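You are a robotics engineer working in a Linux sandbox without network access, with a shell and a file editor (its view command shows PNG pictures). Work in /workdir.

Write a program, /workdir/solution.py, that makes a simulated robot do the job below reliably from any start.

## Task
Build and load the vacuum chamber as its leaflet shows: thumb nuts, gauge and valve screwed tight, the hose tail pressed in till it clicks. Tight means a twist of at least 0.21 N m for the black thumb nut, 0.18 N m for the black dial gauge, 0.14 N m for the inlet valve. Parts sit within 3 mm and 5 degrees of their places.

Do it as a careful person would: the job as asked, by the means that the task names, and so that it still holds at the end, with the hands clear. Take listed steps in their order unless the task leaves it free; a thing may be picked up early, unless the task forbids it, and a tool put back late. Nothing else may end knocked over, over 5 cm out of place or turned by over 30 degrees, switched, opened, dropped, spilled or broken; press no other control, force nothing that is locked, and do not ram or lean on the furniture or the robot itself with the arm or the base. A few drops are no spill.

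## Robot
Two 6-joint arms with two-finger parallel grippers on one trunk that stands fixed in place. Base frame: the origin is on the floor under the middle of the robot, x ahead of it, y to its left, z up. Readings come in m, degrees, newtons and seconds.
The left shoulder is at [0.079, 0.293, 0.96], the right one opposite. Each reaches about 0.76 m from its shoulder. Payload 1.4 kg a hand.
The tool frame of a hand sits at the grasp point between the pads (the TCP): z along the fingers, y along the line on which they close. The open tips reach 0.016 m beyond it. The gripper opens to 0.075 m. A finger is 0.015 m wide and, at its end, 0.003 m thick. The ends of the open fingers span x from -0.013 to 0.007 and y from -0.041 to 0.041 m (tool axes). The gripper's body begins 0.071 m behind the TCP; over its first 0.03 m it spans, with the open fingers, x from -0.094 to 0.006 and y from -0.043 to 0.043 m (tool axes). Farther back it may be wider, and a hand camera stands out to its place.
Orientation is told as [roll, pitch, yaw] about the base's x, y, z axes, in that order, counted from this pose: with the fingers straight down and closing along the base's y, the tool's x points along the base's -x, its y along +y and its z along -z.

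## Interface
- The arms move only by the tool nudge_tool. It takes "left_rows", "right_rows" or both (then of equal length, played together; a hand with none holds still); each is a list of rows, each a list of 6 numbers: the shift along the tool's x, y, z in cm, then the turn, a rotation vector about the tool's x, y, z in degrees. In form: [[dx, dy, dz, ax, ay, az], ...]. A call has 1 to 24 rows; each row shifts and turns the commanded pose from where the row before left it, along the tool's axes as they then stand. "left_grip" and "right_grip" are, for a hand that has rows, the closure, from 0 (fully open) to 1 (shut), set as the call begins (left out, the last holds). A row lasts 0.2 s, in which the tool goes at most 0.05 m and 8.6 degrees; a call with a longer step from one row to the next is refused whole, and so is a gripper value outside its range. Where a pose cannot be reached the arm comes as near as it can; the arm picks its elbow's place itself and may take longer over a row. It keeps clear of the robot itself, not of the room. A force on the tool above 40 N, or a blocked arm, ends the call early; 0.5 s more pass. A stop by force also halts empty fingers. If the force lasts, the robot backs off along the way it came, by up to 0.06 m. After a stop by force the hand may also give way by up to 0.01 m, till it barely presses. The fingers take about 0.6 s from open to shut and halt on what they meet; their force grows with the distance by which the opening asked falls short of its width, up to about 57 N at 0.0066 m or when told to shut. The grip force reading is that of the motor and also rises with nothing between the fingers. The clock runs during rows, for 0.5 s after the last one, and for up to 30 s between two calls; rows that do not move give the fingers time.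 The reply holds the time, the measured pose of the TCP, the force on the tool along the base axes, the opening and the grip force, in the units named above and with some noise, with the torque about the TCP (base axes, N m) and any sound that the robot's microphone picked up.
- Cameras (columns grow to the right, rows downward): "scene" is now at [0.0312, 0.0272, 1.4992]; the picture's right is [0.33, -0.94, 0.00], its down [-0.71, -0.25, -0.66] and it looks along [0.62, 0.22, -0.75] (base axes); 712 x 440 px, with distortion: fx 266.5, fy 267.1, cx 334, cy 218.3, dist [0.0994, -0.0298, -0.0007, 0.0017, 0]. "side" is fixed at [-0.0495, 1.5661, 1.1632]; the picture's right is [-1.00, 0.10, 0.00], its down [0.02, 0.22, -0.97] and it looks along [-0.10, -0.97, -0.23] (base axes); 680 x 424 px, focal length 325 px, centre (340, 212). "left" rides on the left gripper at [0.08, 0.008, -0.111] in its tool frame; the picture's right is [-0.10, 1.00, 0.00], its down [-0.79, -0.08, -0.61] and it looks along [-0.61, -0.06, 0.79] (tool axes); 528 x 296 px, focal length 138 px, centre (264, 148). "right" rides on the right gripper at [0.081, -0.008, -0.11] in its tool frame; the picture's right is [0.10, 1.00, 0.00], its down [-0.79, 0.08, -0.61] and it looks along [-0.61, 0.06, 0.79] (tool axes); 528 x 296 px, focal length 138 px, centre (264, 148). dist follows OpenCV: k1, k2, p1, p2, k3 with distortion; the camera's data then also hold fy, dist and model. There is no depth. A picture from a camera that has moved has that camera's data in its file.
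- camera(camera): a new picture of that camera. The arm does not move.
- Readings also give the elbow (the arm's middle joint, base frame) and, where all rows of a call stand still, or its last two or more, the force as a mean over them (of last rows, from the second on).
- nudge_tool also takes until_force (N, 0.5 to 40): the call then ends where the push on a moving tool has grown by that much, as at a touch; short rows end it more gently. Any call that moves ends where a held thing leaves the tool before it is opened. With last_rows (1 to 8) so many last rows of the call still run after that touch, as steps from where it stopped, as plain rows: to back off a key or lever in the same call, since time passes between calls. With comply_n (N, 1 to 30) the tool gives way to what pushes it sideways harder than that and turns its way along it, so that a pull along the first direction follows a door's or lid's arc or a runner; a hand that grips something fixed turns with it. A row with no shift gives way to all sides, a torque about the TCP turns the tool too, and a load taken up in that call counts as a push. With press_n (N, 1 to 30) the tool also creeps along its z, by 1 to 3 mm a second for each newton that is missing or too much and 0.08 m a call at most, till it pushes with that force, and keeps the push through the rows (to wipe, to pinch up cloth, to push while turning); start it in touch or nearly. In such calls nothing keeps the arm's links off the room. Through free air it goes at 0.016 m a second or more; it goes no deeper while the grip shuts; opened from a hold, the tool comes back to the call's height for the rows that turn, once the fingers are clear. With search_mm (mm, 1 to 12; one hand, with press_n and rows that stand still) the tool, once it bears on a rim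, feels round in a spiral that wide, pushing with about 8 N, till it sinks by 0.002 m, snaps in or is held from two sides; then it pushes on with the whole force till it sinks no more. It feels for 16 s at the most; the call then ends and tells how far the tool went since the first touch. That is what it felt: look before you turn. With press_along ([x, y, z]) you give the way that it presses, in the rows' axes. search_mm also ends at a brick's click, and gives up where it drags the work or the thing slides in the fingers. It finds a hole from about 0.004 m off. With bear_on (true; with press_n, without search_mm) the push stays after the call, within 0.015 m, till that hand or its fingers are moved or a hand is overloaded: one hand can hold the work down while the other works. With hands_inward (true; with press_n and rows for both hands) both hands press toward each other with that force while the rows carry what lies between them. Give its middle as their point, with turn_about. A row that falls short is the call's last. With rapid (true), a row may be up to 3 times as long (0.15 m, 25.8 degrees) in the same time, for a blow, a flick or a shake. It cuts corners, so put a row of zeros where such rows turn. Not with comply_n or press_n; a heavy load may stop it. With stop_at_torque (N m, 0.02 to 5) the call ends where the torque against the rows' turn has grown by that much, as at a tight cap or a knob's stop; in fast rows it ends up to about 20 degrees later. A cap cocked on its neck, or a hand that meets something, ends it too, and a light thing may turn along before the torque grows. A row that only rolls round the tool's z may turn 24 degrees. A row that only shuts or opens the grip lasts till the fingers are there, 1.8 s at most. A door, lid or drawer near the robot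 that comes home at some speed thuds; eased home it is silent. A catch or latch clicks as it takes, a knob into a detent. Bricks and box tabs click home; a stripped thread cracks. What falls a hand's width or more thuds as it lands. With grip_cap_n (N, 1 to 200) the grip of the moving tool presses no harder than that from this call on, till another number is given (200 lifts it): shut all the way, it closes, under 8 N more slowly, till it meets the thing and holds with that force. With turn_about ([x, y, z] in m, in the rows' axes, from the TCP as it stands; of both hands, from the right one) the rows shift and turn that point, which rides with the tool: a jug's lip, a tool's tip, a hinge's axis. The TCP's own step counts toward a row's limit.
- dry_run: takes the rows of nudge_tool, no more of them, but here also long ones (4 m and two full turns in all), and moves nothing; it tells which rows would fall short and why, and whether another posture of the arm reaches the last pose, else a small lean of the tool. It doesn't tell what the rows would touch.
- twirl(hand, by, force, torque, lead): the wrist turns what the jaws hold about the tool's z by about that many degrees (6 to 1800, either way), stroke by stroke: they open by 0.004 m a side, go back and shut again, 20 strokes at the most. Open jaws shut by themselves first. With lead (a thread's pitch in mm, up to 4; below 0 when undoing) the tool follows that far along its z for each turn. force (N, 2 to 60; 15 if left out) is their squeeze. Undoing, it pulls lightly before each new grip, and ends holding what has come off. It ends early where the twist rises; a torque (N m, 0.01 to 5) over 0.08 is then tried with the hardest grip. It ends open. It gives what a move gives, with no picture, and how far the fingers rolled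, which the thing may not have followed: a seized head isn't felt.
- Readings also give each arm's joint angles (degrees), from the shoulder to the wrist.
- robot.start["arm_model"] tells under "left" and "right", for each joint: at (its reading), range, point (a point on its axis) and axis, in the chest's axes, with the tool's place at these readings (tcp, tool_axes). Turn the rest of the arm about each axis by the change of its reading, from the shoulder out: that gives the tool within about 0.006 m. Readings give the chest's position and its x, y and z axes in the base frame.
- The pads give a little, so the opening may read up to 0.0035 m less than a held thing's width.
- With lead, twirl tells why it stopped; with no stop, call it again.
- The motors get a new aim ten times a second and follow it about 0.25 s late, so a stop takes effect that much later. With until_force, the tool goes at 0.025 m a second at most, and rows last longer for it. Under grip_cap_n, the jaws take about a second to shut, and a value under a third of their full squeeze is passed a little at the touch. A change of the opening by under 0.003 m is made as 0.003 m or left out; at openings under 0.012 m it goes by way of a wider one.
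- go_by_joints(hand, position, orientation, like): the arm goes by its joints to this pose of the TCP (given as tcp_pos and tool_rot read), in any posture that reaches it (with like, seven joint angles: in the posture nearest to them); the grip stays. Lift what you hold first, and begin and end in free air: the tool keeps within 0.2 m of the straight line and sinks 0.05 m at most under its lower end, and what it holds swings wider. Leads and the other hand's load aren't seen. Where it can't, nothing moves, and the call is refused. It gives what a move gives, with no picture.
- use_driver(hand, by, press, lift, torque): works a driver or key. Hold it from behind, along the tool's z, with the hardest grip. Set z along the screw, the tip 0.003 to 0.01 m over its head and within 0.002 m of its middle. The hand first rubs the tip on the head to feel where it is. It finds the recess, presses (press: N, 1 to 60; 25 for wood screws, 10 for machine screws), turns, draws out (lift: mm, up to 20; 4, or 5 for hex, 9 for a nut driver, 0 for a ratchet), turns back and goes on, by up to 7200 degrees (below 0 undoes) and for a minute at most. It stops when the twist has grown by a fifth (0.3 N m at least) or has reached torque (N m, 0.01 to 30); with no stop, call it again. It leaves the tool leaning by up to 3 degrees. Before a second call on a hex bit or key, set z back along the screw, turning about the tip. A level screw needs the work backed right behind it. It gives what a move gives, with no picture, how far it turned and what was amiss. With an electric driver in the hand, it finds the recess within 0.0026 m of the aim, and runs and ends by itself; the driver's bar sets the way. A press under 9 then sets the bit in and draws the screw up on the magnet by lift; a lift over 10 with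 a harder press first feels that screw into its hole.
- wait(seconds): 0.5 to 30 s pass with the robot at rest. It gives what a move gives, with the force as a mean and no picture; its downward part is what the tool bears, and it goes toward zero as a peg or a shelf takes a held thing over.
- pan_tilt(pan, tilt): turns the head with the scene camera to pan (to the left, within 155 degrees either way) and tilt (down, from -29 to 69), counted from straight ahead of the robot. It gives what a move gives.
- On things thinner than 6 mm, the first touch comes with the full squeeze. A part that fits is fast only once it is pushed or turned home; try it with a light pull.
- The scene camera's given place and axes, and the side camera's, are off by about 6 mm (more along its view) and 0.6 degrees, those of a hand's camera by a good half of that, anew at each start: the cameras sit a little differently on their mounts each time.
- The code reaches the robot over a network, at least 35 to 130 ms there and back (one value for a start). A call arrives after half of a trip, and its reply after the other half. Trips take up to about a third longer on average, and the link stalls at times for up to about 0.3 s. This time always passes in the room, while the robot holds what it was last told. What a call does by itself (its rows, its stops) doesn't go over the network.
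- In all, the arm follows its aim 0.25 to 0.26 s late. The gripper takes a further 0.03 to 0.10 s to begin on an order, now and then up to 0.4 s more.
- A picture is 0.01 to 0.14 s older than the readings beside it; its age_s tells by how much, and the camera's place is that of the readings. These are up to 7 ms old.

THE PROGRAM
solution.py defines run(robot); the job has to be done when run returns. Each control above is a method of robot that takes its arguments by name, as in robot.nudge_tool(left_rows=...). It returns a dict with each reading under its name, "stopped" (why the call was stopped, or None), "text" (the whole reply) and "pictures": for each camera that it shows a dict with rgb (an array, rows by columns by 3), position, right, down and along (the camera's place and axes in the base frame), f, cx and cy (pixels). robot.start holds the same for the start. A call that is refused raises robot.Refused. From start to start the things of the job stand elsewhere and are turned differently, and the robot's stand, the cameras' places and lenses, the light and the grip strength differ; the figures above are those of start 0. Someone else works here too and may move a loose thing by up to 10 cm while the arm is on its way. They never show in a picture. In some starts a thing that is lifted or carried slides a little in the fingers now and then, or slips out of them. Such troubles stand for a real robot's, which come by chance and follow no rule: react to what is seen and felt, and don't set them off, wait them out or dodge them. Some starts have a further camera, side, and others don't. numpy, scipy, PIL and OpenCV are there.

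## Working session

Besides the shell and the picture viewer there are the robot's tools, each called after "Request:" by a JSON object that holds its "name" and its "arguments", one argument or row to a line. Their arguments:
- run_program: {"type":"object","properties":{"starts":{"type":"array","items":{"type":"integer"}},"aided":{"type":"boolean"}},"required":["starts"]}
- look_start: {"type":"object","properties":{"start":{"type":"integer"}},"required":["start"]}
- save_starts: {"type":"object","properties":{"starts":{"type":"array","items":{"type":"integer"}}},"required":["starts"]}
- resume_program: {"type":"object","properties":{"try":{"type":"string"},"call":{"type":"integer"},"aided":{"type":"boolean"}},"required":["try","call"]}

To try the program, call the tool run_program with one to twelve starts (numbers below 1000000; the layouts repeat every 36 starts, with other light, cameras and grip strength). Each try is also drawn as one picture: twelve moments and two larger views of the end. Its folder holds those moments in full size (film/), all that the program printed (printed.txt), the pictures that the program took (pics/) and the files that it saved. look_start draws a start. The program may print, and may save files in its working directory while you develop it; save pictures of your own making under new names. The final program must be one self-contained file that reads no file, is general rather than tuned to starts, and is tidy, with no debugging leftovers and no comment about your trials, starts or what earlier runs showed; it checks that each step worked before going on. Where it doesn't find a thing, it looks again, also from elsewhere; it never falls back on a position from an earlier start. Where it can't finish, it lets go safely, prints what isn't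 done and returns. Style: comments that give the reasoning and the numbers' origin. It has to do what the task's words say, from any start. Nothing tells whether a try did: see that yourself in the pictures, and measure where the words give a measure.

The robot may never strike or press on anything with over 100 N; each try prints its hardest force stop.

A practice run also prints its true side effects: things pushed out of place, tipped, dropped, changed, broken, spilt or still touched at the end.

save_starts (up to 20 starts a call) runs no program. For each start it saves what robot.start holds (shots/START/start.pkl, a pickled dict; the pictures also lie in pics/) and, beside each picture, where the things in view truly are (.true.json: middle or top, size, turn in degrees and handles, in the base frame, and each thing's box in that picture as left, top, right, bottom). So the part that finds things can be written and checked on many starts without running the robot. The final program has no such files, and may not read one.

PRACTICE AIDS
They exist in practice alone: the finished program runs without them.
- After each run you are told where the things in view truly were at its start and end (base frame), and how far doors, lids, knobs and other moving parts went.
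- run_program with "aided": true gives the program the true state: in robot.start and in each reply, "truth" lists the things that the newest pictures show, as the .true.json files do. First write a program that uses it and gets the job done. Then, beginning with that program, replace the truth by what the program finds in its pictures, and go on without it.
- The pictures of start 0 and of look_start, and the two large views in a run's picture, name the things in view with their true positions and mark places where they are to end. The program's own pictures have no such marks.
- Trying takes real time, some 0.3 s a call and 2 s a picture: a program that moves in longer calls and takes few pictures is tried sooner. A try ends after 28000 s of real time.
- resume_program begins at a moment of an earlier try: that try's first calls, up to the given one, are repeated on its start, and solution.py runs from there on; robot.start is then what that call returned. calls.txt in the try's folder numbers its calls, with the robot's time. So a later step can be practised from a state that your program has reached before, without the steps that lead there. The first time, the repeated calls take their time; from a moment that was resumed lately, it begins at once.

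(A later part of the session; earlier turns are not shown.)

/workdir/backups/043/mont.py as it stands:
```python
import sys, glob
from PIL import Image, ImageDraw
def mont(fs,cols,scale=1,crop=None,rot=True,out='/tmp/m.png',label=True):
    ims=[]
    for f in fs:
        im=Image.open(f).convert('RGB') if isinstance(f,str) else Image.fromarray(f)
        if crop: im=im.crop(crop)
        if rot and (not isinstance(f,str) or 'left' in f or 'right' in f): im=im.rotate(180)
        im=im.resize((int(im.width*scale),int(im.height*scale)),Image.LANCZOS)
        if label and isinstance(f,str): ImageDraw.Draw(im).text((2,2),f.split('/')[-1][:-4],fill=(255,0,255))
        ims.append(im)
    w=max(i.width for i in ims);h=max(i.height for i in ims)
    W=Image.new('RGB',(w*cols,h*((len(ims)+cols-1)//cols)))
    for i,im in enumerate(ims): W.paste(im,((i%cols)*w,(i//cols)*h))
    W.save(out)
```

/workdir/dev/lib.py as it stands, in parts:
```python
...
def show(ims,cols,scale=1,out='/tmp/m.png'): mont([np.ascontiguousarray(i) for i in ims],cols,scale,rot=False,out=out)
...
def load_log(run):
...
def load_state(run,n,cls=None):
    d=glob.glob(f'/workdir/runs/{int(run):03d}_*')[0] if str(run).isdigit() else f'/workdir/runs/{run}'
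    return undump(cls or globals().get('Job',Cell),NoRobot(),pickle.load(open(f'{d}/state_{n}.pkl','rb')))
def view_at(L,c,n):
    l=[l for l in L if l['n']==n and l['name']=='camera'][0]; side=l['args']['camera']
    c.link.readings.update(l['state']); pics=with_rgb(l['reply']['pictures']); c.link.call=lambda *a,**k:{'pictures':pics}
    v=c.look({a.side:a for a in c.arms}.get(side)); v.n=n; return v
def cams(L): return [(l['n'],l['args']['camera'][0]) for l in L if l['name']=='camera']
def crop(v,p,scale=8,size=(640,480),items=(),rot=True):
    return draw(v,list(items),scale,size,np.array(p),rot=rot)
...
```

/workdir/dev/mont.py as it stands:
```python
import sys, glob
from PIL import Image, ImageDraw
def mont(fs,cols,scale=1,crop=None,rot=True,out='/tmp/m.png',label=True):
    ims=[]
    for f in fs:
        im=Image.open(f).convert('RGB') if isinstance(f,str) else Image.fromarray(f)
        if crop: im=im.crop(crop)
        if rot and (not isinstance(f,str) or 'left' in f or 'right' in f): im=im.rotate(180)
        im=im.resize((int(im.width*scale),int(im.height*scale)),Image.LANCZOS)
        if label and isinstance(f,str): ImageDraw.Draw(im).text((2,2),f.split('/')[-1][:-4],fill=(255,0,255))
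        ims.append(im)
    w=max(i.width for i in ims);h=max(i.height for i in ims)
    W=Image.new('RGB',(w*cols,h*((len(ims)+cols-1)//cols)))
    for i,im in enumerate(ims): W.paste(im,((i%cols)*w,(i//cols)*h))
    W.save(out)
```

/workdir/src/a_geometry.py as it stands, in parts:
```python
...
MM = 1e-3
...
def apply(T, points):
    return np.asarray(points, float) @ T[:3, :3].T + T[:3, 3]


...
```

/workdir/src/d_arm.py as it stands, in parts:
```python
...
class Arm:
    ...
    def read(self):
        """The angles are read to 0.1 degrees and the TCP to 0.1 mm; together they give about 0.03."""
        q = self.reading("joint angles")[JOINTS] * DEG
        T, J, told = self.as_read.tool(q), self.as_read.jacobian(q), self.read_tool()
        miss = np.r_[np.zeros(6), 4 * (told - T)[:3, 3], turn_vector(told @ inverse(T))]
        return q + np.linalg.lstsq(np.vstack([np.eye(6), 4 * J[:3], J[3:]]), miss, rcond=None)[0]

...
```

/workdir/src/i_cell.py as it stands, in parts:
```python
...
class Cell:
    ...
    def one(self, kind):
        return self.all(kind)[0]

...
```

Request:
{"name": "run_program", "arguments": {
  "starts": [35,108,109,110,111,112,113,114,115,116,117]
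}}

```text
start 35: the program ran to its end; ended at 2528 s after 1208 calls; force stops 0; side effects: none; picture: runs/047_start35/film.png
truly, at the start (base frame, m): chamber base middle [0.502, 0.117, 0.82], turned 8.0 degrees; flat black gasket middle [0.48, 0.439, 0.754], turned -88.0 degrees; red rim gasket middle [0.771, 0.491, 0.745], turned 57.0 degrees; clear chamber tube middle [0.651, 0.308, 0.795], turned -92.0 degrees; white blank cradle middle [0.368, 0.183, 0.75], turned -88.0 degrees; steel sinker weight middle [0.379, 0.305, 0.752], turned 126.0 degrees; chamber lid middle [0.625, -0.119, 0.76], turned -98.0 degrees; maple pen blank middle [0.46, -0.23, 0.785], turned -88.0 degrees; maple pen blank middle [0.462, -0.275, 0.785], turned -88.0 degrees; maple pen blank middle [0.463, -0.32, 0.785], turned -88.0 degrees; wide steel washer middle [0.388, -0.083, 0.767], turned -88.0 degrees; wide steel washer middle [0.391, -0.139, 0.767], turned -88.0 degrees; wide steel washer middle [0.393, -0.195, 0.767], turned -88.0 degrees; blue sealing ring middle [0.395, -0.25, 0.767], turned -88.0 degrees; black thumb nut middle [0.538, 0.264, 0.747], turned 169.0 degrees; black thumb nut middle [0.554, 0.327, 0.747], turned 103.0 degrees
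truly, at the end (base frame, m): chamber base middle [0.42, 0.08, 0.82], turned 11.0 degrees; flat black gasket middle [0.42, 0.08, 0.755], turned -158.0 degrees; red rim gasket middle [0.419, 0.08, 0.866], turned -3.0 degrees; clear chamber tube middle [0.42, 0.08, 0.812], turned -142.0 degrees; white blank cradle middle [0.419, 0.081, 0.763], turned 11.0 degrees; steel sinker weight middle [0.42, 0.081, 0.842], turned -169.0 degrees; chamber lid middle [0.416, 0.092, 0.879], turned 11.0 degrees; maple pen blank middle [0.442, 0.086, 0.797], turned -79.0 degrees; maple pen blank middle [0.418, 0.081, 0.797], turned -79.0 degrees; maple pen blank middle [0.394, 0.077, 0.797], turned -79.0 degrees; black thumb nut middle [0.485, 0.045, 0.886], turned 111.0 degrees; black thumb nut middle [0.405, 0.153, 0.886], turned 20.0 degrees; black thumb nut middle [0.373, 0.023, 0.886], turned -11.0 degrees; black dial gauge middle [0.387, 0.074, 0.917], turned -133.0 degrees; inlet valve middle [0.446, 0.086, 0.905], turned -87.0 degrees; push-in hose tail middle [0.45, 0.086, 0.943], turned -54.0 degrees
Trouble with the black gasket: the left arm was stopped: stopped in row 7 (left hand): the held thing left the tool; the commanded pose is now the measured one.
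Trouble with the lid: the fingers do not get round the lid.
Trouble with the lid: the fingers do not get round the lid.
Trouble with the lid: the fingers do not get round the lid.
The chamber is built and loaded.

start 108: the program ran to its end; ended at 2171 s after 1027 calls; force stops 0; side effects: none; picture: runs/047_start108/film.png
truly, at the start (base frame, m): chamber base middle [0.515, 0.11, 0.82], turned -83.0 degrees; flat black gasket middle [0.462, 0.455, 0.754], turned -86.0 degrees; red rim gasket middle [0.682, 0.48, 0.745], turned -173.0 degrees; clear chamber tube middle [0.613, 0.297, 0.795], turned 98.0 degrees; white blank cradle middle [0.496, 0.261, 0.75], turned -155.0 degrees; steel sinker weight middle [0.4, 0.31, 0.752], turned -95.0 degrees; chamber lid middle [0.621, -0.1, 0.76], turned -80.0 degrees; maple pen blank middle [0.449, -0.217, 0.785], turned -82.0 degrees; maple pen blank middle [0.455, -0.261, 0.785], turned -82.0 degrees; maple pen blank middle [0.461, -0.306, 0.785], turned -82.0 degrees; wide steel washer middle [0.363, -0.077, 0.767], turned -82.0 degrees; wide steel washer middle [0.37, -0.133, 0.767], turned -82.0 degrees; wide steel washer middle [0.378, -0.188, 0.767], turned -82.0 degrees; blue sealing ring middle [0.386, -0.244, 0.767], turned -82.0 degrees; blue sealing ring middle [0.393, -0.299, 0.767], turned -82.0 degrees; black thumb nut middle [0.343, 0.351, 0.747], turned 45.0 degrees
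truly, at the end (base frame, m): chamber base middle [0.418, 0.081, 0.82], turned -79.0 degrees; flat black gasket middle [0.418, 0.081, 0.755], turned -131.0 degrees; red rim gasket middle [0.418, 0.081, 0.866], turned 120.0 degrees; clear chamber tube middle [0.417, 0.082, 0.812], turned 71.0 degrees; white blank cradle middle [0.417, 0.081, 0.763], turned 101.0 degrees; steel sinker weight middle [0.416, 0.082, 0.842], turned 101.0 degrees; chamber lid middle [0.429, 0.083, 0.879], turned -79.0 degrees; maple pen blank middle [0.412, 0.104, 0.797], turned 11.0 degrees; black thumb nut middle [0.36, 0.128, 0.886], turned -25.0 degrees; black thumb nut middle [0.382, 0.017, 0.886], turned -171.0 degrees; black thumb nut middle [0.49, 0.096, 0.886], turned 89.0 degrees; black dial gauge middle [0.411, 0.112, 0.917], turned -133.0 degrees; inlet valve middle [0.419, 0.048, 0.905], turned -72.0 degrees; push-in hose tail middle [0.423, 0.049, 0.943], turned -53.0 degrees; green burl block middle [0.435, -0.535, 0.757], turned -4.0 degrees; small carton left bottom flap middle [0.41, -0.7, 0.748], turned to 0.0 degrees (shut 90.0, open 0.0)
truly, parts that move: small carton left bottom flap turns from 90 (shut) to 0 (open) degrees: 0 at the start, 0 to 0 on the way, 0 at the end
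The chamber is built and loaded.

start 109: the program ran to its end; ended at 2135 s after 1017 calls; force stops 0; side effects: none; picture: runs/047_start109/film.png
truly, at the start (base frame, m): chamber base middle [0.426, 0.148, 0.82], turned -89.0 degrees; flat black gasket middle [0.334, 0.484, 0.754], turned -85.0 degrees; red rim gasket middle [0.6, 0.456, 0.745], turned 88.0 degrees; clear chamber tube middle [0.5, 0.309, 0.795], turned -91.0 degrees; white blank cradle middle [0.575, 0.138, 0.75], turned 177.0 degrees; steel sinker weight middle [0.275, 0.343, 0.752], turned 21.0 degrees; chamber lid middle [0.511, -0.138, 0.76], turned -91.0 degrees; maple pen blank middle [0.374, -0.221, 0.785], turned -95.0 degrees; maple pen blank middle [0.37, -0.266, 0.785], turned -95.0 degrees; maple pen blank middle [0.366, -0.311, 0.785], turned -95.0 degrees; wide steel washer middle [0.322, -0.066, 0.767], turned -95.0 degrees; wide steel washer middle [0.317, -0.122, 0.767], turned -95.0 degrees; wide steel washer middle [0.312, -0.178, 0.767], turned -95.0 degrees; blue sealing ring middle [0.307, -0.233, 0.767], turned -95.0 degrees; blue sealing ring middle [0.302, -0.289, 0.767], turned -95.0 degrees; black thumb nut middle [0.551, -0.003, 0.747], turned -97.0 degrees
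truly, at the end (base frame, m): chamber base middle [0.385, 0.067, 0.82], turned -87.0 degrees; flat black gasket middle [0.385, 0.067, 0.755], turned -129.0 degrees; red rim gasket middle [0.384, 0.068, 0.866], turned 32.0 degrees; clear chamber tube middle [0.384, 0.067, 0.812], turned -128.0 degrees; white blank cradle middle [0.385, 0.066, 0.763], turned 93.0 degrees; steel sinker weight middle [0.385, 0.067, 0.842], turned 93.0 degrees; chamber lid middle [0.398, 0.068, 0.879], turned -87.0 degrees; maple pen blank middle [0.383, 0.09, 0.797], turned 3.0 degrees; maple pen blank middle [0.385, 0.066, 0.797], turned 3.0 degrees; maple pen blank middle [0.386, 0.042, 0.797], turned 3.0 degrees; blue sealing ring middle [0.383, 0.099, 0.886], turned -58.0 degrees; black thumb nut middle [0.335, 0.121, 0.886], turned -84.0 degrees; black thumb nut middle [0.341, 0.008, 0.886], turned 11.0 degrees; black thumb nut middle [0.459, 0.07, 0.886], turned 177.0 degrees; black dial gauge middle [0.384, 0.099, 0.917], turned -130.0 degrees; inlet valve middle [0.382, 0.035, 0.905], turned -89.0 degrees
The chamber is built and loaded.

start 110: the program ran to its end; ended at 2307 s after 1102 calls; force stops 0; side effects: none; picture: runs/047_start110/film.png
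truly, at the start (base frame, m): chamber base middle [0.621, 0.117, 0.82], turned -177.0 degrees; flat black gasket middle [0.523, 0.481, 0.754], turned -107.0 degrees; red rim gasket middle [0.697, 0.447, 0.745], turned 88.0 degrees; clear chamber tube middle [0.682, 0.307, 0.795], turned -98.0 degrees; white blank cradle middle [0.524, 0.277, 0.75], turned 105.0 degrees; steel sinker weight middle [0.456, 0.155, 0.752], turned 69.0 degrees; chamber lid middle [0.678, -0.107, 0.76], turned -86.0 degrees; maple pen blank middle [0.53, -0.199, 0.785], turned -83.0 degrees; maple pen blank middle [0.536, -0.243, 0.785], turned -83.0 degrees; maple pen blank middle [0.541, -0.288, 0.785], turned -83.0 degrees; wide steel washer middle [0.447, -0.057, 0.767], turned -83.0 degrees; wide steel washer middle [0.454, -0.113, 0.767], turned -83.0 degrees; wide steel washer middle [0.46, -0.169, 0.767], turned -83.0 degrees; blue sealing ring middle [0.467, -0.224, 0.767], turned -83.0 degrees; blue sealing ring middle [0.473, -0.28, 0.767], turned -83.0 degrees; black thumb nut middle [0.535, 0.371, 0.747], turned 170.0 degrees
truly, at the end (base frame, m): chamber base middle [0.466, 0.095, 0.82], turned -180.0 degrees; flat black gasket middle [0.466, 0.095, 0.755], turned -171.0 degrees; red rim gasket middle [0.466, 0.095, 0.866], turned 39.0 degrees; clear chamber tube middle [0.465, 0.095, 0.812], turned -127.0 degrees; white blank cradle middle [0.465, 0.094, 0.763], turned 180.0 degrees; steel sinker weight middle [0.464, 0.095, 0.842], turned 0.0 degrees; chamber lid middle [0.466, 0.083, 0.879], turned -180.0 degrees; maple pen blank middle [0.489, 0.094, 0.797], turned -90.0 degrees; maple pen blank middle [0.465, 0.094, 0.797], turned -90.0 degrees; maple pen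 blank middle [0.441, 0.094, 0.797], turned -90.0 degrees; black thumb nut middle [0.466, 0.021, 0.886], turned 73.0 degrees; black thumb nut middle [0.409, 0.142, 0.886], turned -103.0 degrees; black thumb nut middle [0.523, 0.143, 0.886], turned -97.0 degrees; black dial gauge middle [0.498, 0.096, 0.917], turned -143.0 degrees; inlet valve middle [0.43, 0.093, 0.905], turned -61.0 degrees; push-in hose tail middle [0.434, 0.095, 0.943], turned -57.0 degrees
Trouble with the ring: the right arm was stopped: stopped in row 4 (right hand): the held thing left the tool; the commanded pose is now the measured one.
The chamber is built and loaded.

start 111: the program ran to its end; ended at 2906 s after 1256 calls; force stops 0; side effects: none; picture: runs/047_start111/film.png
truly, at the start (base frame, m): chamber base middle [0.622, 0.029, 0.82], turned -93.0 degrees; flat black gasket middle [0.493, 0.371, 0.754], turned -104.0 degrees; red rim gasket middle [0.672, 0.371, 0.745], turned 175.0 degrees; clear chamber tube middle [0.583, 0.213, 0.795], turned 100.0 degrees; white blank cradle middle [0.463, 0.177, 0.75], turned -103.0 degrees; steel sinker weight middle [0.393, 0.147, 0.752], turned 111.0 degrees; chamber lid middle [0.653, -0.24, 0.76], turned -96.0 degrees; maple pen blank middle [0.52, -0.322, 0.785], turned -91.0 degrees; maple pen blank middle [0.519, -0.367, 0.785], turned -91.0 degrees; maple pen blank middle [0.518, -0.412, 0.785], turned -91.0 degrees; wide steel washer middle [0.457, -0.17, 0.767], turned -91.0 degrees; wide steel washer middle [0.456, -0.226, 0.767], turned -91.0 degrees; wide steel washer middle [0.455, -0.282, 0.767], turned -91.0 degrees; blue sealing ring middle [0.453, -0.338, 0.767], turned -91.0 degrees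; black thumb nut middle [0.449, 0.056, 0.747], turned 28.0 degrees; black thumb nut middle [0.636, -0.111, 0.747], turned -124.0 degrees
truly, at the end (base frame, m): chamber base middle [0.467, -0.019, 0.82], turned -93.0 degrees; flat black gasket middle [0.468, -0.018, 0.755], turned -149.0 degrees; red rim gasket middle [0.467, -0.019, 0.866], turned 121.0 degrees; clear chamber tube middle [0.466, -0.018, 0.812], turned 77.0 degrees; white blank cradle middle [0.466, -0.019, 0.763], turned -93.0 degrees; steel sinker weight middle [0.466, -0.019, 0.842], turned 86.0 degrees; chamber lid middle [0.479, -0.019, 0.879], turned -93.0 degrees; maple pen blank middle [0.467, 0.005, 0.797], turned -3.0 degrees; maple pen blank middle [0.466, -0.019, 0.797], turned -3.0 degrees; maple pen blank middle [0.464, -0.043, 0.797], turned -3.0 degrees; blue sealing ring middle [0.468, 0.005, 0.888], turned -10.0 degrees; blue sealing ring middle [0.452, -0.394, 0.767], turned -91.0 degrees; black thumb nut middle [0.423, 0.041, 0.886], turned 17.0 degrees; black thumb nut middle [0.541, -0.023, 0.886], turned -150.0 degrees; black thumb nut middle [0.416, -0.073, 0.886], turned -175.0 degrees; black dial gauge middle [0.523, -0.177, 0.787], turned -91.0 degrees
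Trouble with the ring: the ring has not stayed in its place.
Trouble with the ring: the fingers closed to 27.3 mm on the ring.
Trouble with the ring: the fingers closed to 28.1 mm on the ring.
Trouble with the ring: the fingers closed to 26.2 mm on the ring.
Trouble with the ring: the fingers closed to 27.0 mm on the ring.
Trouble with the ring: the fingers closed to 28.9 mm on the ring.
Trouble with the ring: the fingers closed to 31.1 mm on the ring.
Trouble with the ring: the fingers closed to 0.0 mm on the ring.
Trouble with the ring: no free place for the ring.
Stopped: no free place for the ring. Not done: ring, ring, valve, gauge, tail.

start 112: the program ran to its end; ended at 2262 s after 1109 calls; force stops 0; side effects: none; picture: runs/047_start112/film.png
truly, at the start (base frame, m): chamber base middle [0.479, 0.066, 0.82], turned -90.0 degrees; flat black gasket middle [0.373, 0.428, 0.754], turned -88.0 degrees; red rim gasket middle [0.621, 0.46, 0.745], turned 112.0 degrees; clear chamber tube middle [0.576, 0.284, 0.795], turned 72.0 degrees; white blank cradle middle [0.417, 0.221, 0.75], turned 128.0 degrees; steel sinker weight middle [0.332, 0.151, 0.752], turned 0.0 degrees; chamber lid middle [0.569, -0.176, 0.76], turned -88.0 degrees; maple pen blank middle [0.436, -0.24, 0.785], turned -91.0 degrees; maple pen blank middle [0.435, -0.285, 0.785], turned -91.0 degrees; maple pen blank middle [0.434, -0.33, 0.785], turned -91.0 degrees; wide steel washer middle [0.373, -0.088, 0.767], turned -91.0 degrees; wide steel washer middle [0.372, -0.144, 0.767], turned -91.0 degrees; wide steel washer middle [0.37, -0.2, 0.767], turned -91.0 degrees; blue sealing ring middle [0.369, -0.256, 0.767], turned -91.0 degrees; blue sealing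 ring middle [0.368, -0.312, 0.767], turned -91.0 degrees; black thumb nut middle [0.401, 0.299, 0.747], turned 62.0 degrees
truly, at the end (base frame, m): chamber base middle [0.411, 0.079, 0.82], turned -86.0 degrees; flat black gasket middle [0.411, 0.078, 0.755], turned -140.0 degrees; red rim gasket middle [0.41, 0.08, 0.866], turned 36.0 degrees; clear chamber tube middle [0.41, 0.079, 0.812], turned 36.0 degrees; white blank cradle middle [0.411, 0.078, 0.763], turned 94.0 degrees; steel sinker weight middle [0.409, 0.078, 0.842], turned -87.0 degrees; chamber lid middle [0.423, 0.079, 0.879], turned -86.0 degrees; maple pen blank middle [0.409, 0.102, 0.797], turned 4.0 degrees; maple pen blank middle [0.41, 0.078, 0.797], turned 5.0 degrees; maple pen blank middle [0.412, 0.053, 0.797], turned 4.0 degrees; black thumb nut middle [0.36, 0.133, 0.886], turned 7.0 degrees; black thumb nut middle [0.485, 0.084, 0.886], turned -136.0 degrees; black thumb nut middle [0.367, 0.019, 0.886], turned -26.0 degrees; black dial gauge middle [0.409, 0.11, 0.917], turned -129.0 degrees; inlet valve middle [0.408, 0.045, 0.905], turned -68.0 degrees; push-in hose tail middle [0.413, 0.046, 0.943], turned -63.0 degrees
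Trouble with the nut: the nut is not where it was.
The chamber is built and loaded.

start 113: the program ran to its end; ended at 2264 s after 1128 calls; force stops 0; side effects: none; picture: runs/047_start113/film.png
truly, at the start (base frame, m): chamber base middle [0.51, 0.017, 0.82], turned -92.0 degrees; flat black gasket middle [0.39, 0.37, 0.754], turned -90.0 degrees; red rim gasket middle [0.639, 0.373, 0.745], turned -82.0 degrees; clear chamber tube middle [0.592, 0.201, 0.795], turned 96.0 degrees; white blank cradle middle [0.364, 0.099, 0.75], turned -137.0 degrees; steel sinker weight middle [0.453, 0.229, 0.752], turned -56.0 degrees; chamber lid middle [0.619, -0.25, 0.76], turned -98.0 degrees; maple pen blank middle [0.46, -0.311, 0.785], turned -90.0 degrees; maple pen blank middle [0.46, -0.356, 0.785], turned -90.0 degrees; maple pen blank middle [0.46, -0.401, 0.785], turned -90.0 degrees; wide steel washer middle [0.394, -0.161, 0.767], turned -90.0 degrees; wide steel washer middle [0.394, -0.217, 0.767], turned -90.0 degrees; wide steel washer middle [0.394, -0.273, 0.767], turned -90.0 degrees; blue sealing ring middle [0.394, -0.329, 0.767], turned -90.0 degrees; blue sealing ring middle [0.394, -0.385, 0.767], turned -90.0 degrees; black thumb nut middle [0.374, -0.005, 0.747], turned -35.0 degrees
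truly, at the end (base frame, m): chamber base middle [0.423, -0.011, 0.82], turned -89.0 degrees; flat black gasket middle [0.423, -0.011, 0.755], turned -119.0 degrees; red rim gasket middle [0.424, -0.011, 0.866], turned -153.0 degrees; clear chamber tube middle [0.423, -0.011, 0.812], turned 56.0 degrees; white blank cradle middle [0.422, -0.012, 0.763], turned 91.0 degrees; steel sinker weight middle [0.423, -0.011, 0.842], turned -89.0 degrees; chamber lid middle [0.435, -0.012, 0.879], turned -89.0 degrees; maple pen blank middle [0.421, 0.011, 0.797], turned 1.0 degrees; maple pen blank middle [0.421, -0.012, 0.797], turned 1.0 degrees; maple pen blank middle [0.422, -0.036, 0.797], turned 1.0 degrees; wide steel washer middle [0.376, -0.069, 0.878], turned -70.0 degrees; black thumb nut middle [0.376, -0.069, 0.886], turned -71.0 degrees; black thumb nut middle [0.497, -0.01, 0.886], turned 122.0 degrees; black thumb nut middle [0.374, 0.045, 0.886], turned -109.0 degrees; black dial gauge middle [0.422, 0.02, 0.917], turned -141.0 degrees; inlet valve middle [0.418, -0.044, 0.905], turned -82.0 degrees
Trouble with the red gasket: the red gasket does not go into its seat.
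Trouble with the nut: the nut is not where it was.
The chamber is built and loaded.

start 114: the program ran to its end; ended at 2410 s after 1175 calls; force stops 0; side effects: none; picture: runs/047_start114/film.png
truly, at the start (base frame, m): chamber base middle [0.552, 0.057, 0.82], turned -88.0 degrees; flat black gasket middle [0.43, 0.413, 0.754], turned -75.0 degrees; red rim gasket middle [0.704, 0.379, 0.745], turned -173.0 degrees; clear chamber tube middle [0.643, 0.232, 0.795], turned 91.0 degrees; white blank cradle middle [0.533, 0.25, 0.75], turned 72.0 degrees; steel sinker weight middle [0.36, 0.281, 0.752], turned -99.0 degrees; chamber lid middle [0.62, -0.193, 0.76], turned -107.0 degrees; maple pen blank middle [0.466, -0.293, 0.785], turned -84.0 degrees; maple pen blank middle [0.471, -0.338, 0.785], turned -84.0 degrees; maple pen blank middle [0.476, -0.383, 0.785], turned -84.0 degrees; wide steel washer middle [0.384, -0.151, 0.767], turned -84.0 degrees; wide steel washer middle [0.39, -0.207, 0.767], turned -84.0 degrees; wide steel washer middle [0.396, -0.263, 0.767], turned -84.0 degrees; blue sealing ring middle [0.409, -0.374, 0.767], turned -84.0 degrees; black thumb nut middle [0.404, 0.174, 0.747], turned 133.0 degrees; black thumb nut middle [0.344, 0.172, 0.747], turned -73.0 degrees
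truly, at the end (base frame, m): chamber base middle [0.415, -0.017, 0.82], turned -85.0 degrees; flat black gasket middle [0.416, -0.017, 0.755], turned -120.0 degrees; red rim gasket middle [0.415, -0.016, 0.866], turned 144.0 degrees; clear chamber tube middle [0.416, -0.016, 0.812], turned 43.0 degrees; white blank cradle middle [0.415, -0.018, 0.763], turned -85.0 degrees; steel sinker weight middle [0.413, -0.019, 0.842], turned 94.0 degrees; chamber lid middle [0.427, -0.016, 0.879], turned -85.0 degrees; maple pen blank middle [0.412, 0.006, 0.797], turned 5.0 degrees; maple pen blank middle [0.414, -0.018, 0.797], turned 5.0 degrees; maple pen blank middle [0.416, -0.042, 0.797], turned 5.0 degrees; wide steel washer middle [0.372, -0.077, 0.878], turned -35.0 degrees; wide steel washer middle [0.489, -0.011, 0.878], turned -56.0 degrees; blue sealing ring middle [0.413, 0.014, 0.886], turned -45.0 degrees; black thumb nut middle [0.489, -0.011, 0.886], turned 59.0 degrees; black thumb nut middle [0.372, -0.077, 0.886], turned -111.0 degrees; black thumb nut middle [0.363, 0.036, 0.886], turned -101.0 degrees
Trouble with the red gasket: the red gasket does not go into its seat.
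Trouble with the red gasket: the red gasket does not go into its seat.
Trouble with the red gasket: the left arm was stopped: stopped in row 7 (left hand): the held thing left the tool; the commanded pose is now the measured one.
The chamber is built and loaded.

start 115: the program ran to its end; ended at 2291 s after 1110 calls; force stops 0; side effects: none; picture: runs/047_start115/film.png
truly, at the start (base frame, m): chamber base middle [0.584, 0.132, 0.82], turned -92.0 degrees; flat black gasket middle [0.489, 0.457, 0.754], turned -96.0 degrees; red rim gasket middle [0.663, 0.486, 0.745], turned 76.0 degrees; clear chamber tube middle [0.66, 0.34, 0.795], turned -90.0 degrees; white blank cradle middle [0.512, 0.283, 0.75], turned 34.0 degrees; steel sinker weight middle [0.426, 0.284, 0.752], turned 106.0 degrees; chamber lid middle [0.667, -0.13, 0.76], turned -79.0 degrees; maple pen blank middle [0.498, -0.241, 0.785], turned -84.0 degrees; maple pen blank middle [0.503, -0.285, 0.785], turned -84.0 degrees; maple pen blank middle [0.508, -0.33, 0.785], turned -84.0 degrees; wide steel washer middle [0.415, -0.099, 0.767], turned -84.0 degrees; wide steel washer middle [0.422, -0.155, 0.767], turned -84.0 degrees; wide steel washer middle [0.428, -0.21, 0.767], turned -84.0 degrees; blue sealing ring middle [0.434, -0.266, 0.767], turned -84.0 degrees; blue sealing ring middle [0.441, -0.322, 0.767], turned -84.0 degrees; black thumb nut middle [0.428, 0.146, 0.747], turned -154.0 degrees
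truly, at the end (base frame, m): chamber base middle [0.467, 0.071, 0.82], turned -90.0 degrees; flat black gasket middle [0.468, 0.071, 0.755], turned -147.0 degrees; red rim gasket middle [0.469, 0.073, 0.866], turned 25.0 degrees; clear chamber tube middle [0.468, 0.072, 0.812], turned -139.0 degrees; white blank cradle middle [0.467, 0.07, 0.763], turned -89.0 degrees; steel sinker weight middle [0.466, 0.071, 0.842], turned 90.0 degrees; chamber lid middle [0.479, 0.071, 0.879], turned -90.0 degrees; maple pen blank middle [0.467, 0.095, 0.797], turned 1.0 degrees; maple pen blank middle [0.466, 0.07, 0.797], turned 1.0 degrees; maple pen blank middle [0.467, 0.046, 0.797], turned 0.0 degrees; black thumb nut middle [0.42, 0.014, 0.886], turned 175.0 degrees; black thumb nut middle [0.541, 0.071, 0.886], turned 70.0 degrees; black thumb nut middle [0.42, 0.127, 0.886], turned -178.0 degrees; black dial gauge middle [0.467, 0.103, 0.917], turned -142.0 degrees; inlet valve middle [0.462, 0.037, 0.905], turned -67.0 degrees; push-in hose tail middle [0.467, 0.039, 0.943], turned -61.0 degrees
Trouble with the nut: the fingers have slipped off the nut.
The chamber is built and loaded.

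start 116: the program ran to its end; ended at 2505 s after 1206 calls; force stops 0; side effects: none; picture: runs/047_start116/film.png
truly, at the start (base frame, m): chamber base middle [0.584, 0.09, 0.82], turned -90.0 degrees; flat black gasket middle [0.446, 0.416, 0.754], turned -94.0 degrees; red rim gasket middle [0.68, 0.475, 0.745], turned 17.0 degrees; clear chamber tube middle [0.668, 0.273, 0.795], turned -135.0 degrees; white blank cradle middle [0.527, 0.288, 0.75], turned -94.0 degrees; steel sinker weight middle [0.431, 0.243, 0.752], turned 47.0 degrees; chamber lid middle [0.654, -0.16, 0.76], turned -61.0 degrees; maple pen blank middle [0.499, -0.215, 0.785], turned -89.0 degrees; maple pen blank middle [0.5, -0.26, 0.785], turned -89.0 degrees; maple pen blank middle [0.501, -0.305, 0.785], turned -89.0 degrees; wide steel washer middle [0.429, -0.066, 0.767], turned -89.0 degrees; wide steel washer middle [0.431, -0.122, 0.767], turned -89.0 degrees; wide steel washer middle [0.432, -0.178, 0.767], turned -89.0 degrees; blue sealing ring middle [0.434, -0.234, 0.767], turned -89.0 degrees; blue sealing ring middle [0.435, -0.29, 0.767], turned -89.0 degrees; black thumb nut middle [0.72, 0.07, 0.747], turned -62.0 degrees
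truly, at the end (base frame, m): chamber base middle [0.468, 0.073, 0.82], turned -87.0 degrees; flat black gasket middle [0.467, 0.073, 0.755], turned -143.0 degrees; red rim gasket middle [0.468, 0.074, 0.866], turned -29.0 degrees; clear chamber tube middle [0.468, 0.073, 0.812], turned -163.0 degrees; white blank cradle middle [0.468, 0.072, 0.763], turned 93.0 degrees; steel sinker weight middle [0.467, 0.074, 0.842], turned -88.0 degrees; chamber lid middle [0.48, 0.073, 0.879], turned -87.0 degrees; maple pen blank middle [0.466, 0.095, 0.797], turned 3.0 degrees; maple pen blank middle [0.467, 0.071, 0.797], turned 3.0 degrees; maple pen blank middle [0.469, 0.049, 0.797], turned 2.0 degrees; black thumb nut middle [0.542, 0.076, 0.886], turned -144.0 degrees; black thumb nut middle [0.418, 0.127, 0.886], turned 151.0 degrees; black thumb nut middle [0.423, 0.014, 0.886], turned -111.0 degrees; black dial gauge middle [0.466, 0.105, 0.917], turned -143.0 degrees; inlet valve middle [0.465, 0.039, 0.905], turned -71.0 degrees; push-in hose tail middle [0.469, 0.041, 0.943], turned -72.0 degrees
Trouble with the nut: the fingers do not get round the nut.
Trouble with the nut: out of the left arm's reach.
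The chamber is built and loaded.

start 117: the program ran to its end; ended at 2575 s after 1207 calls; force stops 0; side effects: none; picture: runs/047_start117/film.png
truly, at the start (base frame, m): chamber base middle [0.493, 0.124, 0.82], turned -94.0 degrees; flat black gasket middle [0.389, 0.496, 0.754], turned -85.0 degrees; red rim gasket middle [0.582, 0.507, 0.745], turned 89.0 degrees; clear chamber tube middle [0.551, 0.371, 0.795], turned -94.0 degrees; white blank cradle middle [0.329, 0.352, 0.75], turned -17.0 degrees; steel sinker weight middle [0.319, 0.254, 0.752], turned -106.0 degrees; chamber lid middle [0.56, -0.084, 0.76], turned -72.0 degrees; maple pen blank middle [0.387, -0.224, 0.785], turned -84.0 degrees; maple pen blank middle [0.391, -0.269, 0.785], turned -84.0 degrees; maple pen blank middle [0.396, -0.313, 0.785], turned -84.0 degrees; wide steel washer middle [0.305, -0.081, 0.767], turned -84.0 degrees; wide steel washer middle [0.311, -0.137, 0.767], turned -84.0 degrees; wide steel washer middle [0.317, -0.193, 0.767], turned -84.0 degrees; blue sealing ring middle [0.323, -0.249, 0.767], turned -84.0 degrees; blue sealing ring middle [0.329, -0.304, 0.767], turned -84.0 degrees; black thumb nut middle [0.386, 0.279, 0.747], turned -132.0 degrees
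truly, at the end (base frame, m): chamber base middle [0.374, 0.065, 0.82], turned -91.0 degrees; flat black gasket middle [0.374, 0.065, 0.755], turned -148.0 degrees; red rim gasket middle [0.373, 0.065, 0.866], turned 26.0 degrees; clear chamber tube middle [0.373, 0.066, 0.812], turned -146.0 degrees; white blank cradle middle [0.374, 0.064, 0.763], turned -90.0 degrees; steel sinker weight middle [0.375, 0.065, 0.842], turned -91.0 degrees; chamber lid middle [0.386, 0.064, 0.879], turned -91.0 degrees; maple pen blank middle [0.374, 0.089, 0.797], turned 0.0 degrees; maple pen blank middle [0.374, 0.064, 0.797], turned 0.0 degrees; maple pen blank middle [0.374, 0.039, 0.797], turned 0.0 degrees; blue sealing ring middle [0.374, 0.096, 0.886], turned -48.0 degrees; black thumb nut middle [0.328, 0.122, 0.886], turned -178.0 degrees; black thumb nut middle [0.325, 0.009, 0.886], turned -111.0 degrees; black thumb nut middle [0.448, 0.063, 0.886], turned 137.0 degrees; black dial gauge middle [0.374, 0.096, 0.917], turned -134.0 degrees; inlet valve middle [0.368, 0.033, 0.905], turned -93.0 degrees
Trouble with the blank: the blank does not go into its seat.
Trouble with the sinker: the sinker is not where it was.
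Trouble with the gauge: no clear way for the right arm.
Trouble with the gauge: no clear way for the right arm.
The chamber is built and loaded.
```

```bash
cd /workdir; grep -n "PLAN ring" runs/047_start111/notes.txt | head -3; awk '/PLAN ring/{f=1} f' runs/047_start111/notes.txt | grep -v "anchor\|jogged\|watch" | cut -c1-150 | head -90; sed -n 80,140p dev/lib.py | grep -A8 "^def crop\|^def view_at\|^def cams"
```

```text
706: 722 PLAN ring right 0.68 24.00 20.00
793: 811 PLAN ring left 0.67 24.00 20.00
805: 827 PLAN ring right 0.73 24.00 20.00
 722 PLAN ring right 0.68 24.00 20.00
 725   sight ring [-0.04 -0.2  -0.  ] -0.00 0.91 0.61
 727   sight ring [-0.15 -0.03 -0.01] -0.00 0.96 0.61
 728       sank -7.81 0.94 0.71
 728   at grasp [0.64 0.09 0.94] [-0.04 -0.21  0.06]
 729   opening 19.20 10.2
 732     held [-0.22 -0.03 -0.38] [0.01 0.48 0.  ] 1.00 1.00 0.46 19.20
 732 CHECKPOINT took ring wall 2989 clock 1558.20
 736     target [-0.24 -0.06 -0.06] 1.00 0.82
 736     held [-0.28 -0.09 -0.47] [-0.01  0.68  0.  ] 1.00 0.93 0.46 19.20
 737 CHECKPOINT over ring wall 3009 clock 1573.00
 739     target [-0.77 -0.27 -0.55] 0.93 0.82
 739     held [ 0.51  0.04 -0.97] [-0.04  0.46 -0.  ] 0.92 0.73 0.46 19.20
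 739     miss [-1.23  0.37] 0.00 askew 0.32 above 12.06
 741       sank -6.98 3.18 0.70
 742       sank -3.18 0.12 0.70
 744     target [-0.36 -0.1  -0.51] 0.80 0.79
 744     held [0.15 0.05 0.02] [ 0.01  0.28 -0.  ] 0.97 0.96 0.46 19.20
 744     miss [ 0.11 -0.42] 0.00 askew 0.68 above 5.20
 746       sank -5.20 2.10 0.70
 747       sank -2.10 -0.69 0.70
 751   RING [2.98 2.4  1.63] 0.84 [ 0.1  -0.12  0.91] 1.00
 751   PUSH left 0.37 24.00
 755   RING [2.36 1.45 1.27] 0.75 [0.03 0.21 0.72] 0.96
 757   RING [2.95 1.5  1.29] 0.70 [0.08 0.18 0.43] 0.99
 761       sank -10.21 -0.05 0.67
 761   at grasp [ 0.25 -0.45 -0.05] [ 0.08 -0.12  0.06]
 765   RING [2.92 1.38 1.31] 0.70 [0.05 0.05 0.62] 0.98
 765   PUSH left 0.52 24.00
 767   RING [2.46 1.45 1.22] 0.78 [0.06 0.28 0.77] 0.94
 769   RING [2.5  1.52 1.2 ] 0.81 [0.   0.42 0.75] 0.97
 773       sank -10.61 0.81 0.68
 773   at grasp [0.27 0.16 0.81] [ 0.3  -0.18  0.06]
 777   RING [2.34 1.17 1.21] 0.85 [0.12 0.3  0.68] 0.95
 777   PUSH left 0.39 24.00
 779   RING [2.47 1.37 1.28] 0.78 [0.19 0.4  0.62] 0.94
 781   RING [2.31 2.17 1.11] 0.75 [0.06 0.32 0.81] 0.92
 783       sank -8.93 0.39 0.67
 783   at grasp [-0.13  0.61  0.39] [-0.01 -0.35  0.18]
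 787   RING [2.73 1.19 1.2 ] 0.83 [0.19 0.22 0.49] 0.96
 787   PUSH left 0.48 24.00
 789   RING [2.35 1.17 1.23] 0.75 [0.03 0.35 0.83] 0.99
 791   RING [2.81 0.71 1.24] 0.76 [0.16 0.16 0.59] 1.00
 794       sank -11.04 -1.38 0.67
 794   at grasp [ 0.08 -0.22 -1.38] [ 0.16 -0.09  0.1 ]
 798   RING [2.41 1.83 1.12] 0.83 [0.13 0.34 0.67] 0.95
 803   inspected ring [466.44  13.2  877.24] 0.70 [471.3  12.8 885.9] yaw 128.3 tilt 12.3
 803 CHECKPOINT done ring wall 3124 clock 1665.30
 803 FAILED the ring has not stayed in its place
 803 CHECKPOINT failed ring wall 3124 clock 1665.30
 811   inspected ring [471.3   12.79 877.24] 0.82 [470.9  13.5 887.4] yaw -0.0 tilt 0.6
 811 PLAN ring left 0.67 24.00 20.00
 813   sight ring [ 2.04 -1.84 -0.08] 0.00 0.70 0.44
 815   sight ring [ 0.72 -0.26 -0.05] 0.00 0.73 0.44
 817       sank -9.28 -1.83 0.67
 817   at grasp [-0.6   0.95 -1.83] [-0.03  0.19 -0.12]
 818   opening 27.30 10.6
 818 FAILED the fingers closed to 27.3 mm on the ring
 818 CHECKPOINT failed ring wall 3161 clock 1698.00
 827   inspected ring [473.7   11.35 877.24] 0.77 [471.6  14.3 887.1] yaw -0.1 tilt 11.0
 827 PLAN ring right 0.73 24.00 20.00
 832   sight ring [1.64 0.16 0.41] -0.00 0.88 0.44
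 834   sight ring [-0.26  0.44  0.92] -0.00 0.89 0.44
 835       sank -9.46 -0.80 0.70
 835   at grasp [-0.1  -0.44 -0.8 ] [ 0.04  0.14 -0.14]
 836   opening 28.10 11.2
 836 FAILED the fingers closed to 28.1 mm on the ring
 836 CHECKPOINT failed ring wall 3204 clock 1739.50
 848   inspected ring [472.99  14.87 877.24] 0.76 [470.7  13.3 887.6] yaw -2.2 tilt 10.1
 848 PLAN ring left 1.76 24.00 20.00
 850   sight ring [ 2.69 -0.52  0.17] -0.00 0.87 0.44
 852   sight ring [ 0.37 -0.35  0.34] 0.00 0.93 0.44
 854       sank -10.36 0.61 0.67
 854   at grasp [-0.78 -0.46  0.61] [-0.03 -0.13 -0.04]
 855   opening 26.20 7.4
 855 FAILED the fingers closed to 26.2 mm on the ring
 855 CHECKPOINT failed ring wall 3259 clock 1783.10
 864   inspected ring [473.73  12.38 877.24] 0.84 [472.1  13.4 887. ] yaw 1.4 tilt 11.5
 864 PLAN ring right 1.78 24.00 20.00
 868   sight ring [ 1.69 -0.69  0.57] -0.00 0.71 0.44
 870   sight ring [0.16 0.86 1.08] -0.00 0.72 0.42
 872       sank -9.85 1.56 0.70
 873       sank -1.56 -1.30 0.70
 873   at grasp [-0.77  0.13 -1.3 ] [ 0.01 -0.17  0.03]
 874   opening 27.00 9.8
 874 FAILED the fingers closed to 27.0 mm on the ring
 874 CHECKPOINT failed ring wall 3306 clock 1826.70
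 885   inspected ring [473.91  13.57 877.24] 0.81 [470.8  13.8 887.6] yaw -1.8 tilt 12.7
 885 PLAN ring left 3.00 24.00 20.00
 887   sight ring [2.98 0.69 0.61] -0.00 1.00 0.43
def view_at(L,c,n):
    l=[l for l in L if l['n']==n and l['name']=='camera'][0]; side=l['args']['camera']
    c.link.readings.update(l['state']); pics=with_rgb(l['reply']['pictures']); c.link.call=lambda *a,**k:{'pictures':pics}
    v=c.look({a.side:a for a in c.arms}.get(side)); v.n=n; return v
def cams(L): return [(l['n'],l['args']['camera'][0]) for l in L if l['name']=='camera']
def crop(v,p,scale=8,size=(640,480),items=(),rot=True):
    return draw(v,list(items),scale,size,np.array(p),rot=rot)
def load_snaps(run): return {d['n']:d for d in pickle.load(open(f'/workdir/runs/{run}/snaps.pkl','rb'))}
def from_snap(L,d):
    """cell, worker, seat and the views of one sight_seat"""
    d=copy.deepcopy(d); c=undump(Job,NoRobot(),d); s=dict(d['seat']); kind,T,eyes=s.pop('kind'),s.pop('T'),s.pop('eyes')
    seat=Seat.__new__(Seat); seat.__dict__.update(s,passes=None); seat.target=Thing(kind,T) if kind in('rod','port') else c.one(kind)
    V=[view_at(L,c,d['n']+1+k) for k in range(len(eyes))]; seat.eyes=[v.arm for v in V]
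    return c,V[0].arm,seat,V
```

```bash
cd /workdir && rm -f /tmp/m.png && cat > /tmp/r1.py <<'EOF'
exec(open('/workdir/dev/lib.py').read())
run='047_start111'; L=load_log(run); c=load_state(run,737)
port=apply(c.one('lid').T,np.r_[-32,0,16]*MM); print(port)
last=None
for l in L:
    if 744<=l['n']<=1000:
        for q in l['reply'].get('truth') or []:
            if 'ring' in q['name'] and q['centre'][2]>0.8:
                s=(tuple(q['centre']),tuple(q.get('size',())))
                if s!=last: print(l['n'],q['centre'],{k:v for k,v in q.items() if k not in('name','centre','box','boxes','handles')}); last=s
print([(l['n'],round(l['state']['left_opening']*1000,1),l['state']['left_finger_force']) for l in L if 760<=l['n']<=798 and l['name']!='camera' and l['state']['left_opening']<.0275])
ns=[n for n,cam in cams(L) if 743<=n<=812]; print(ns)
show([crop(view_at(L,c,n),port,7,(330,250)) for n in [743,744,751,757,765,777,798,ns[-3],ns[-1]]],3)
EOF
python /tmp/r1.py | cut -c1-220 | head -40
```

```text
[0.47 0.01 0.89]
[(762, 20.3, 0.1), (774, 20.3, 0.6), (784, 20.3, 0.5), (795, 25.4, 41.0)]
[743, 744, 751, 755, 757, 765, 767, 769, 777, 779, 781, 787, 789, 791, 798, 801, 803, 808, 811]
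```

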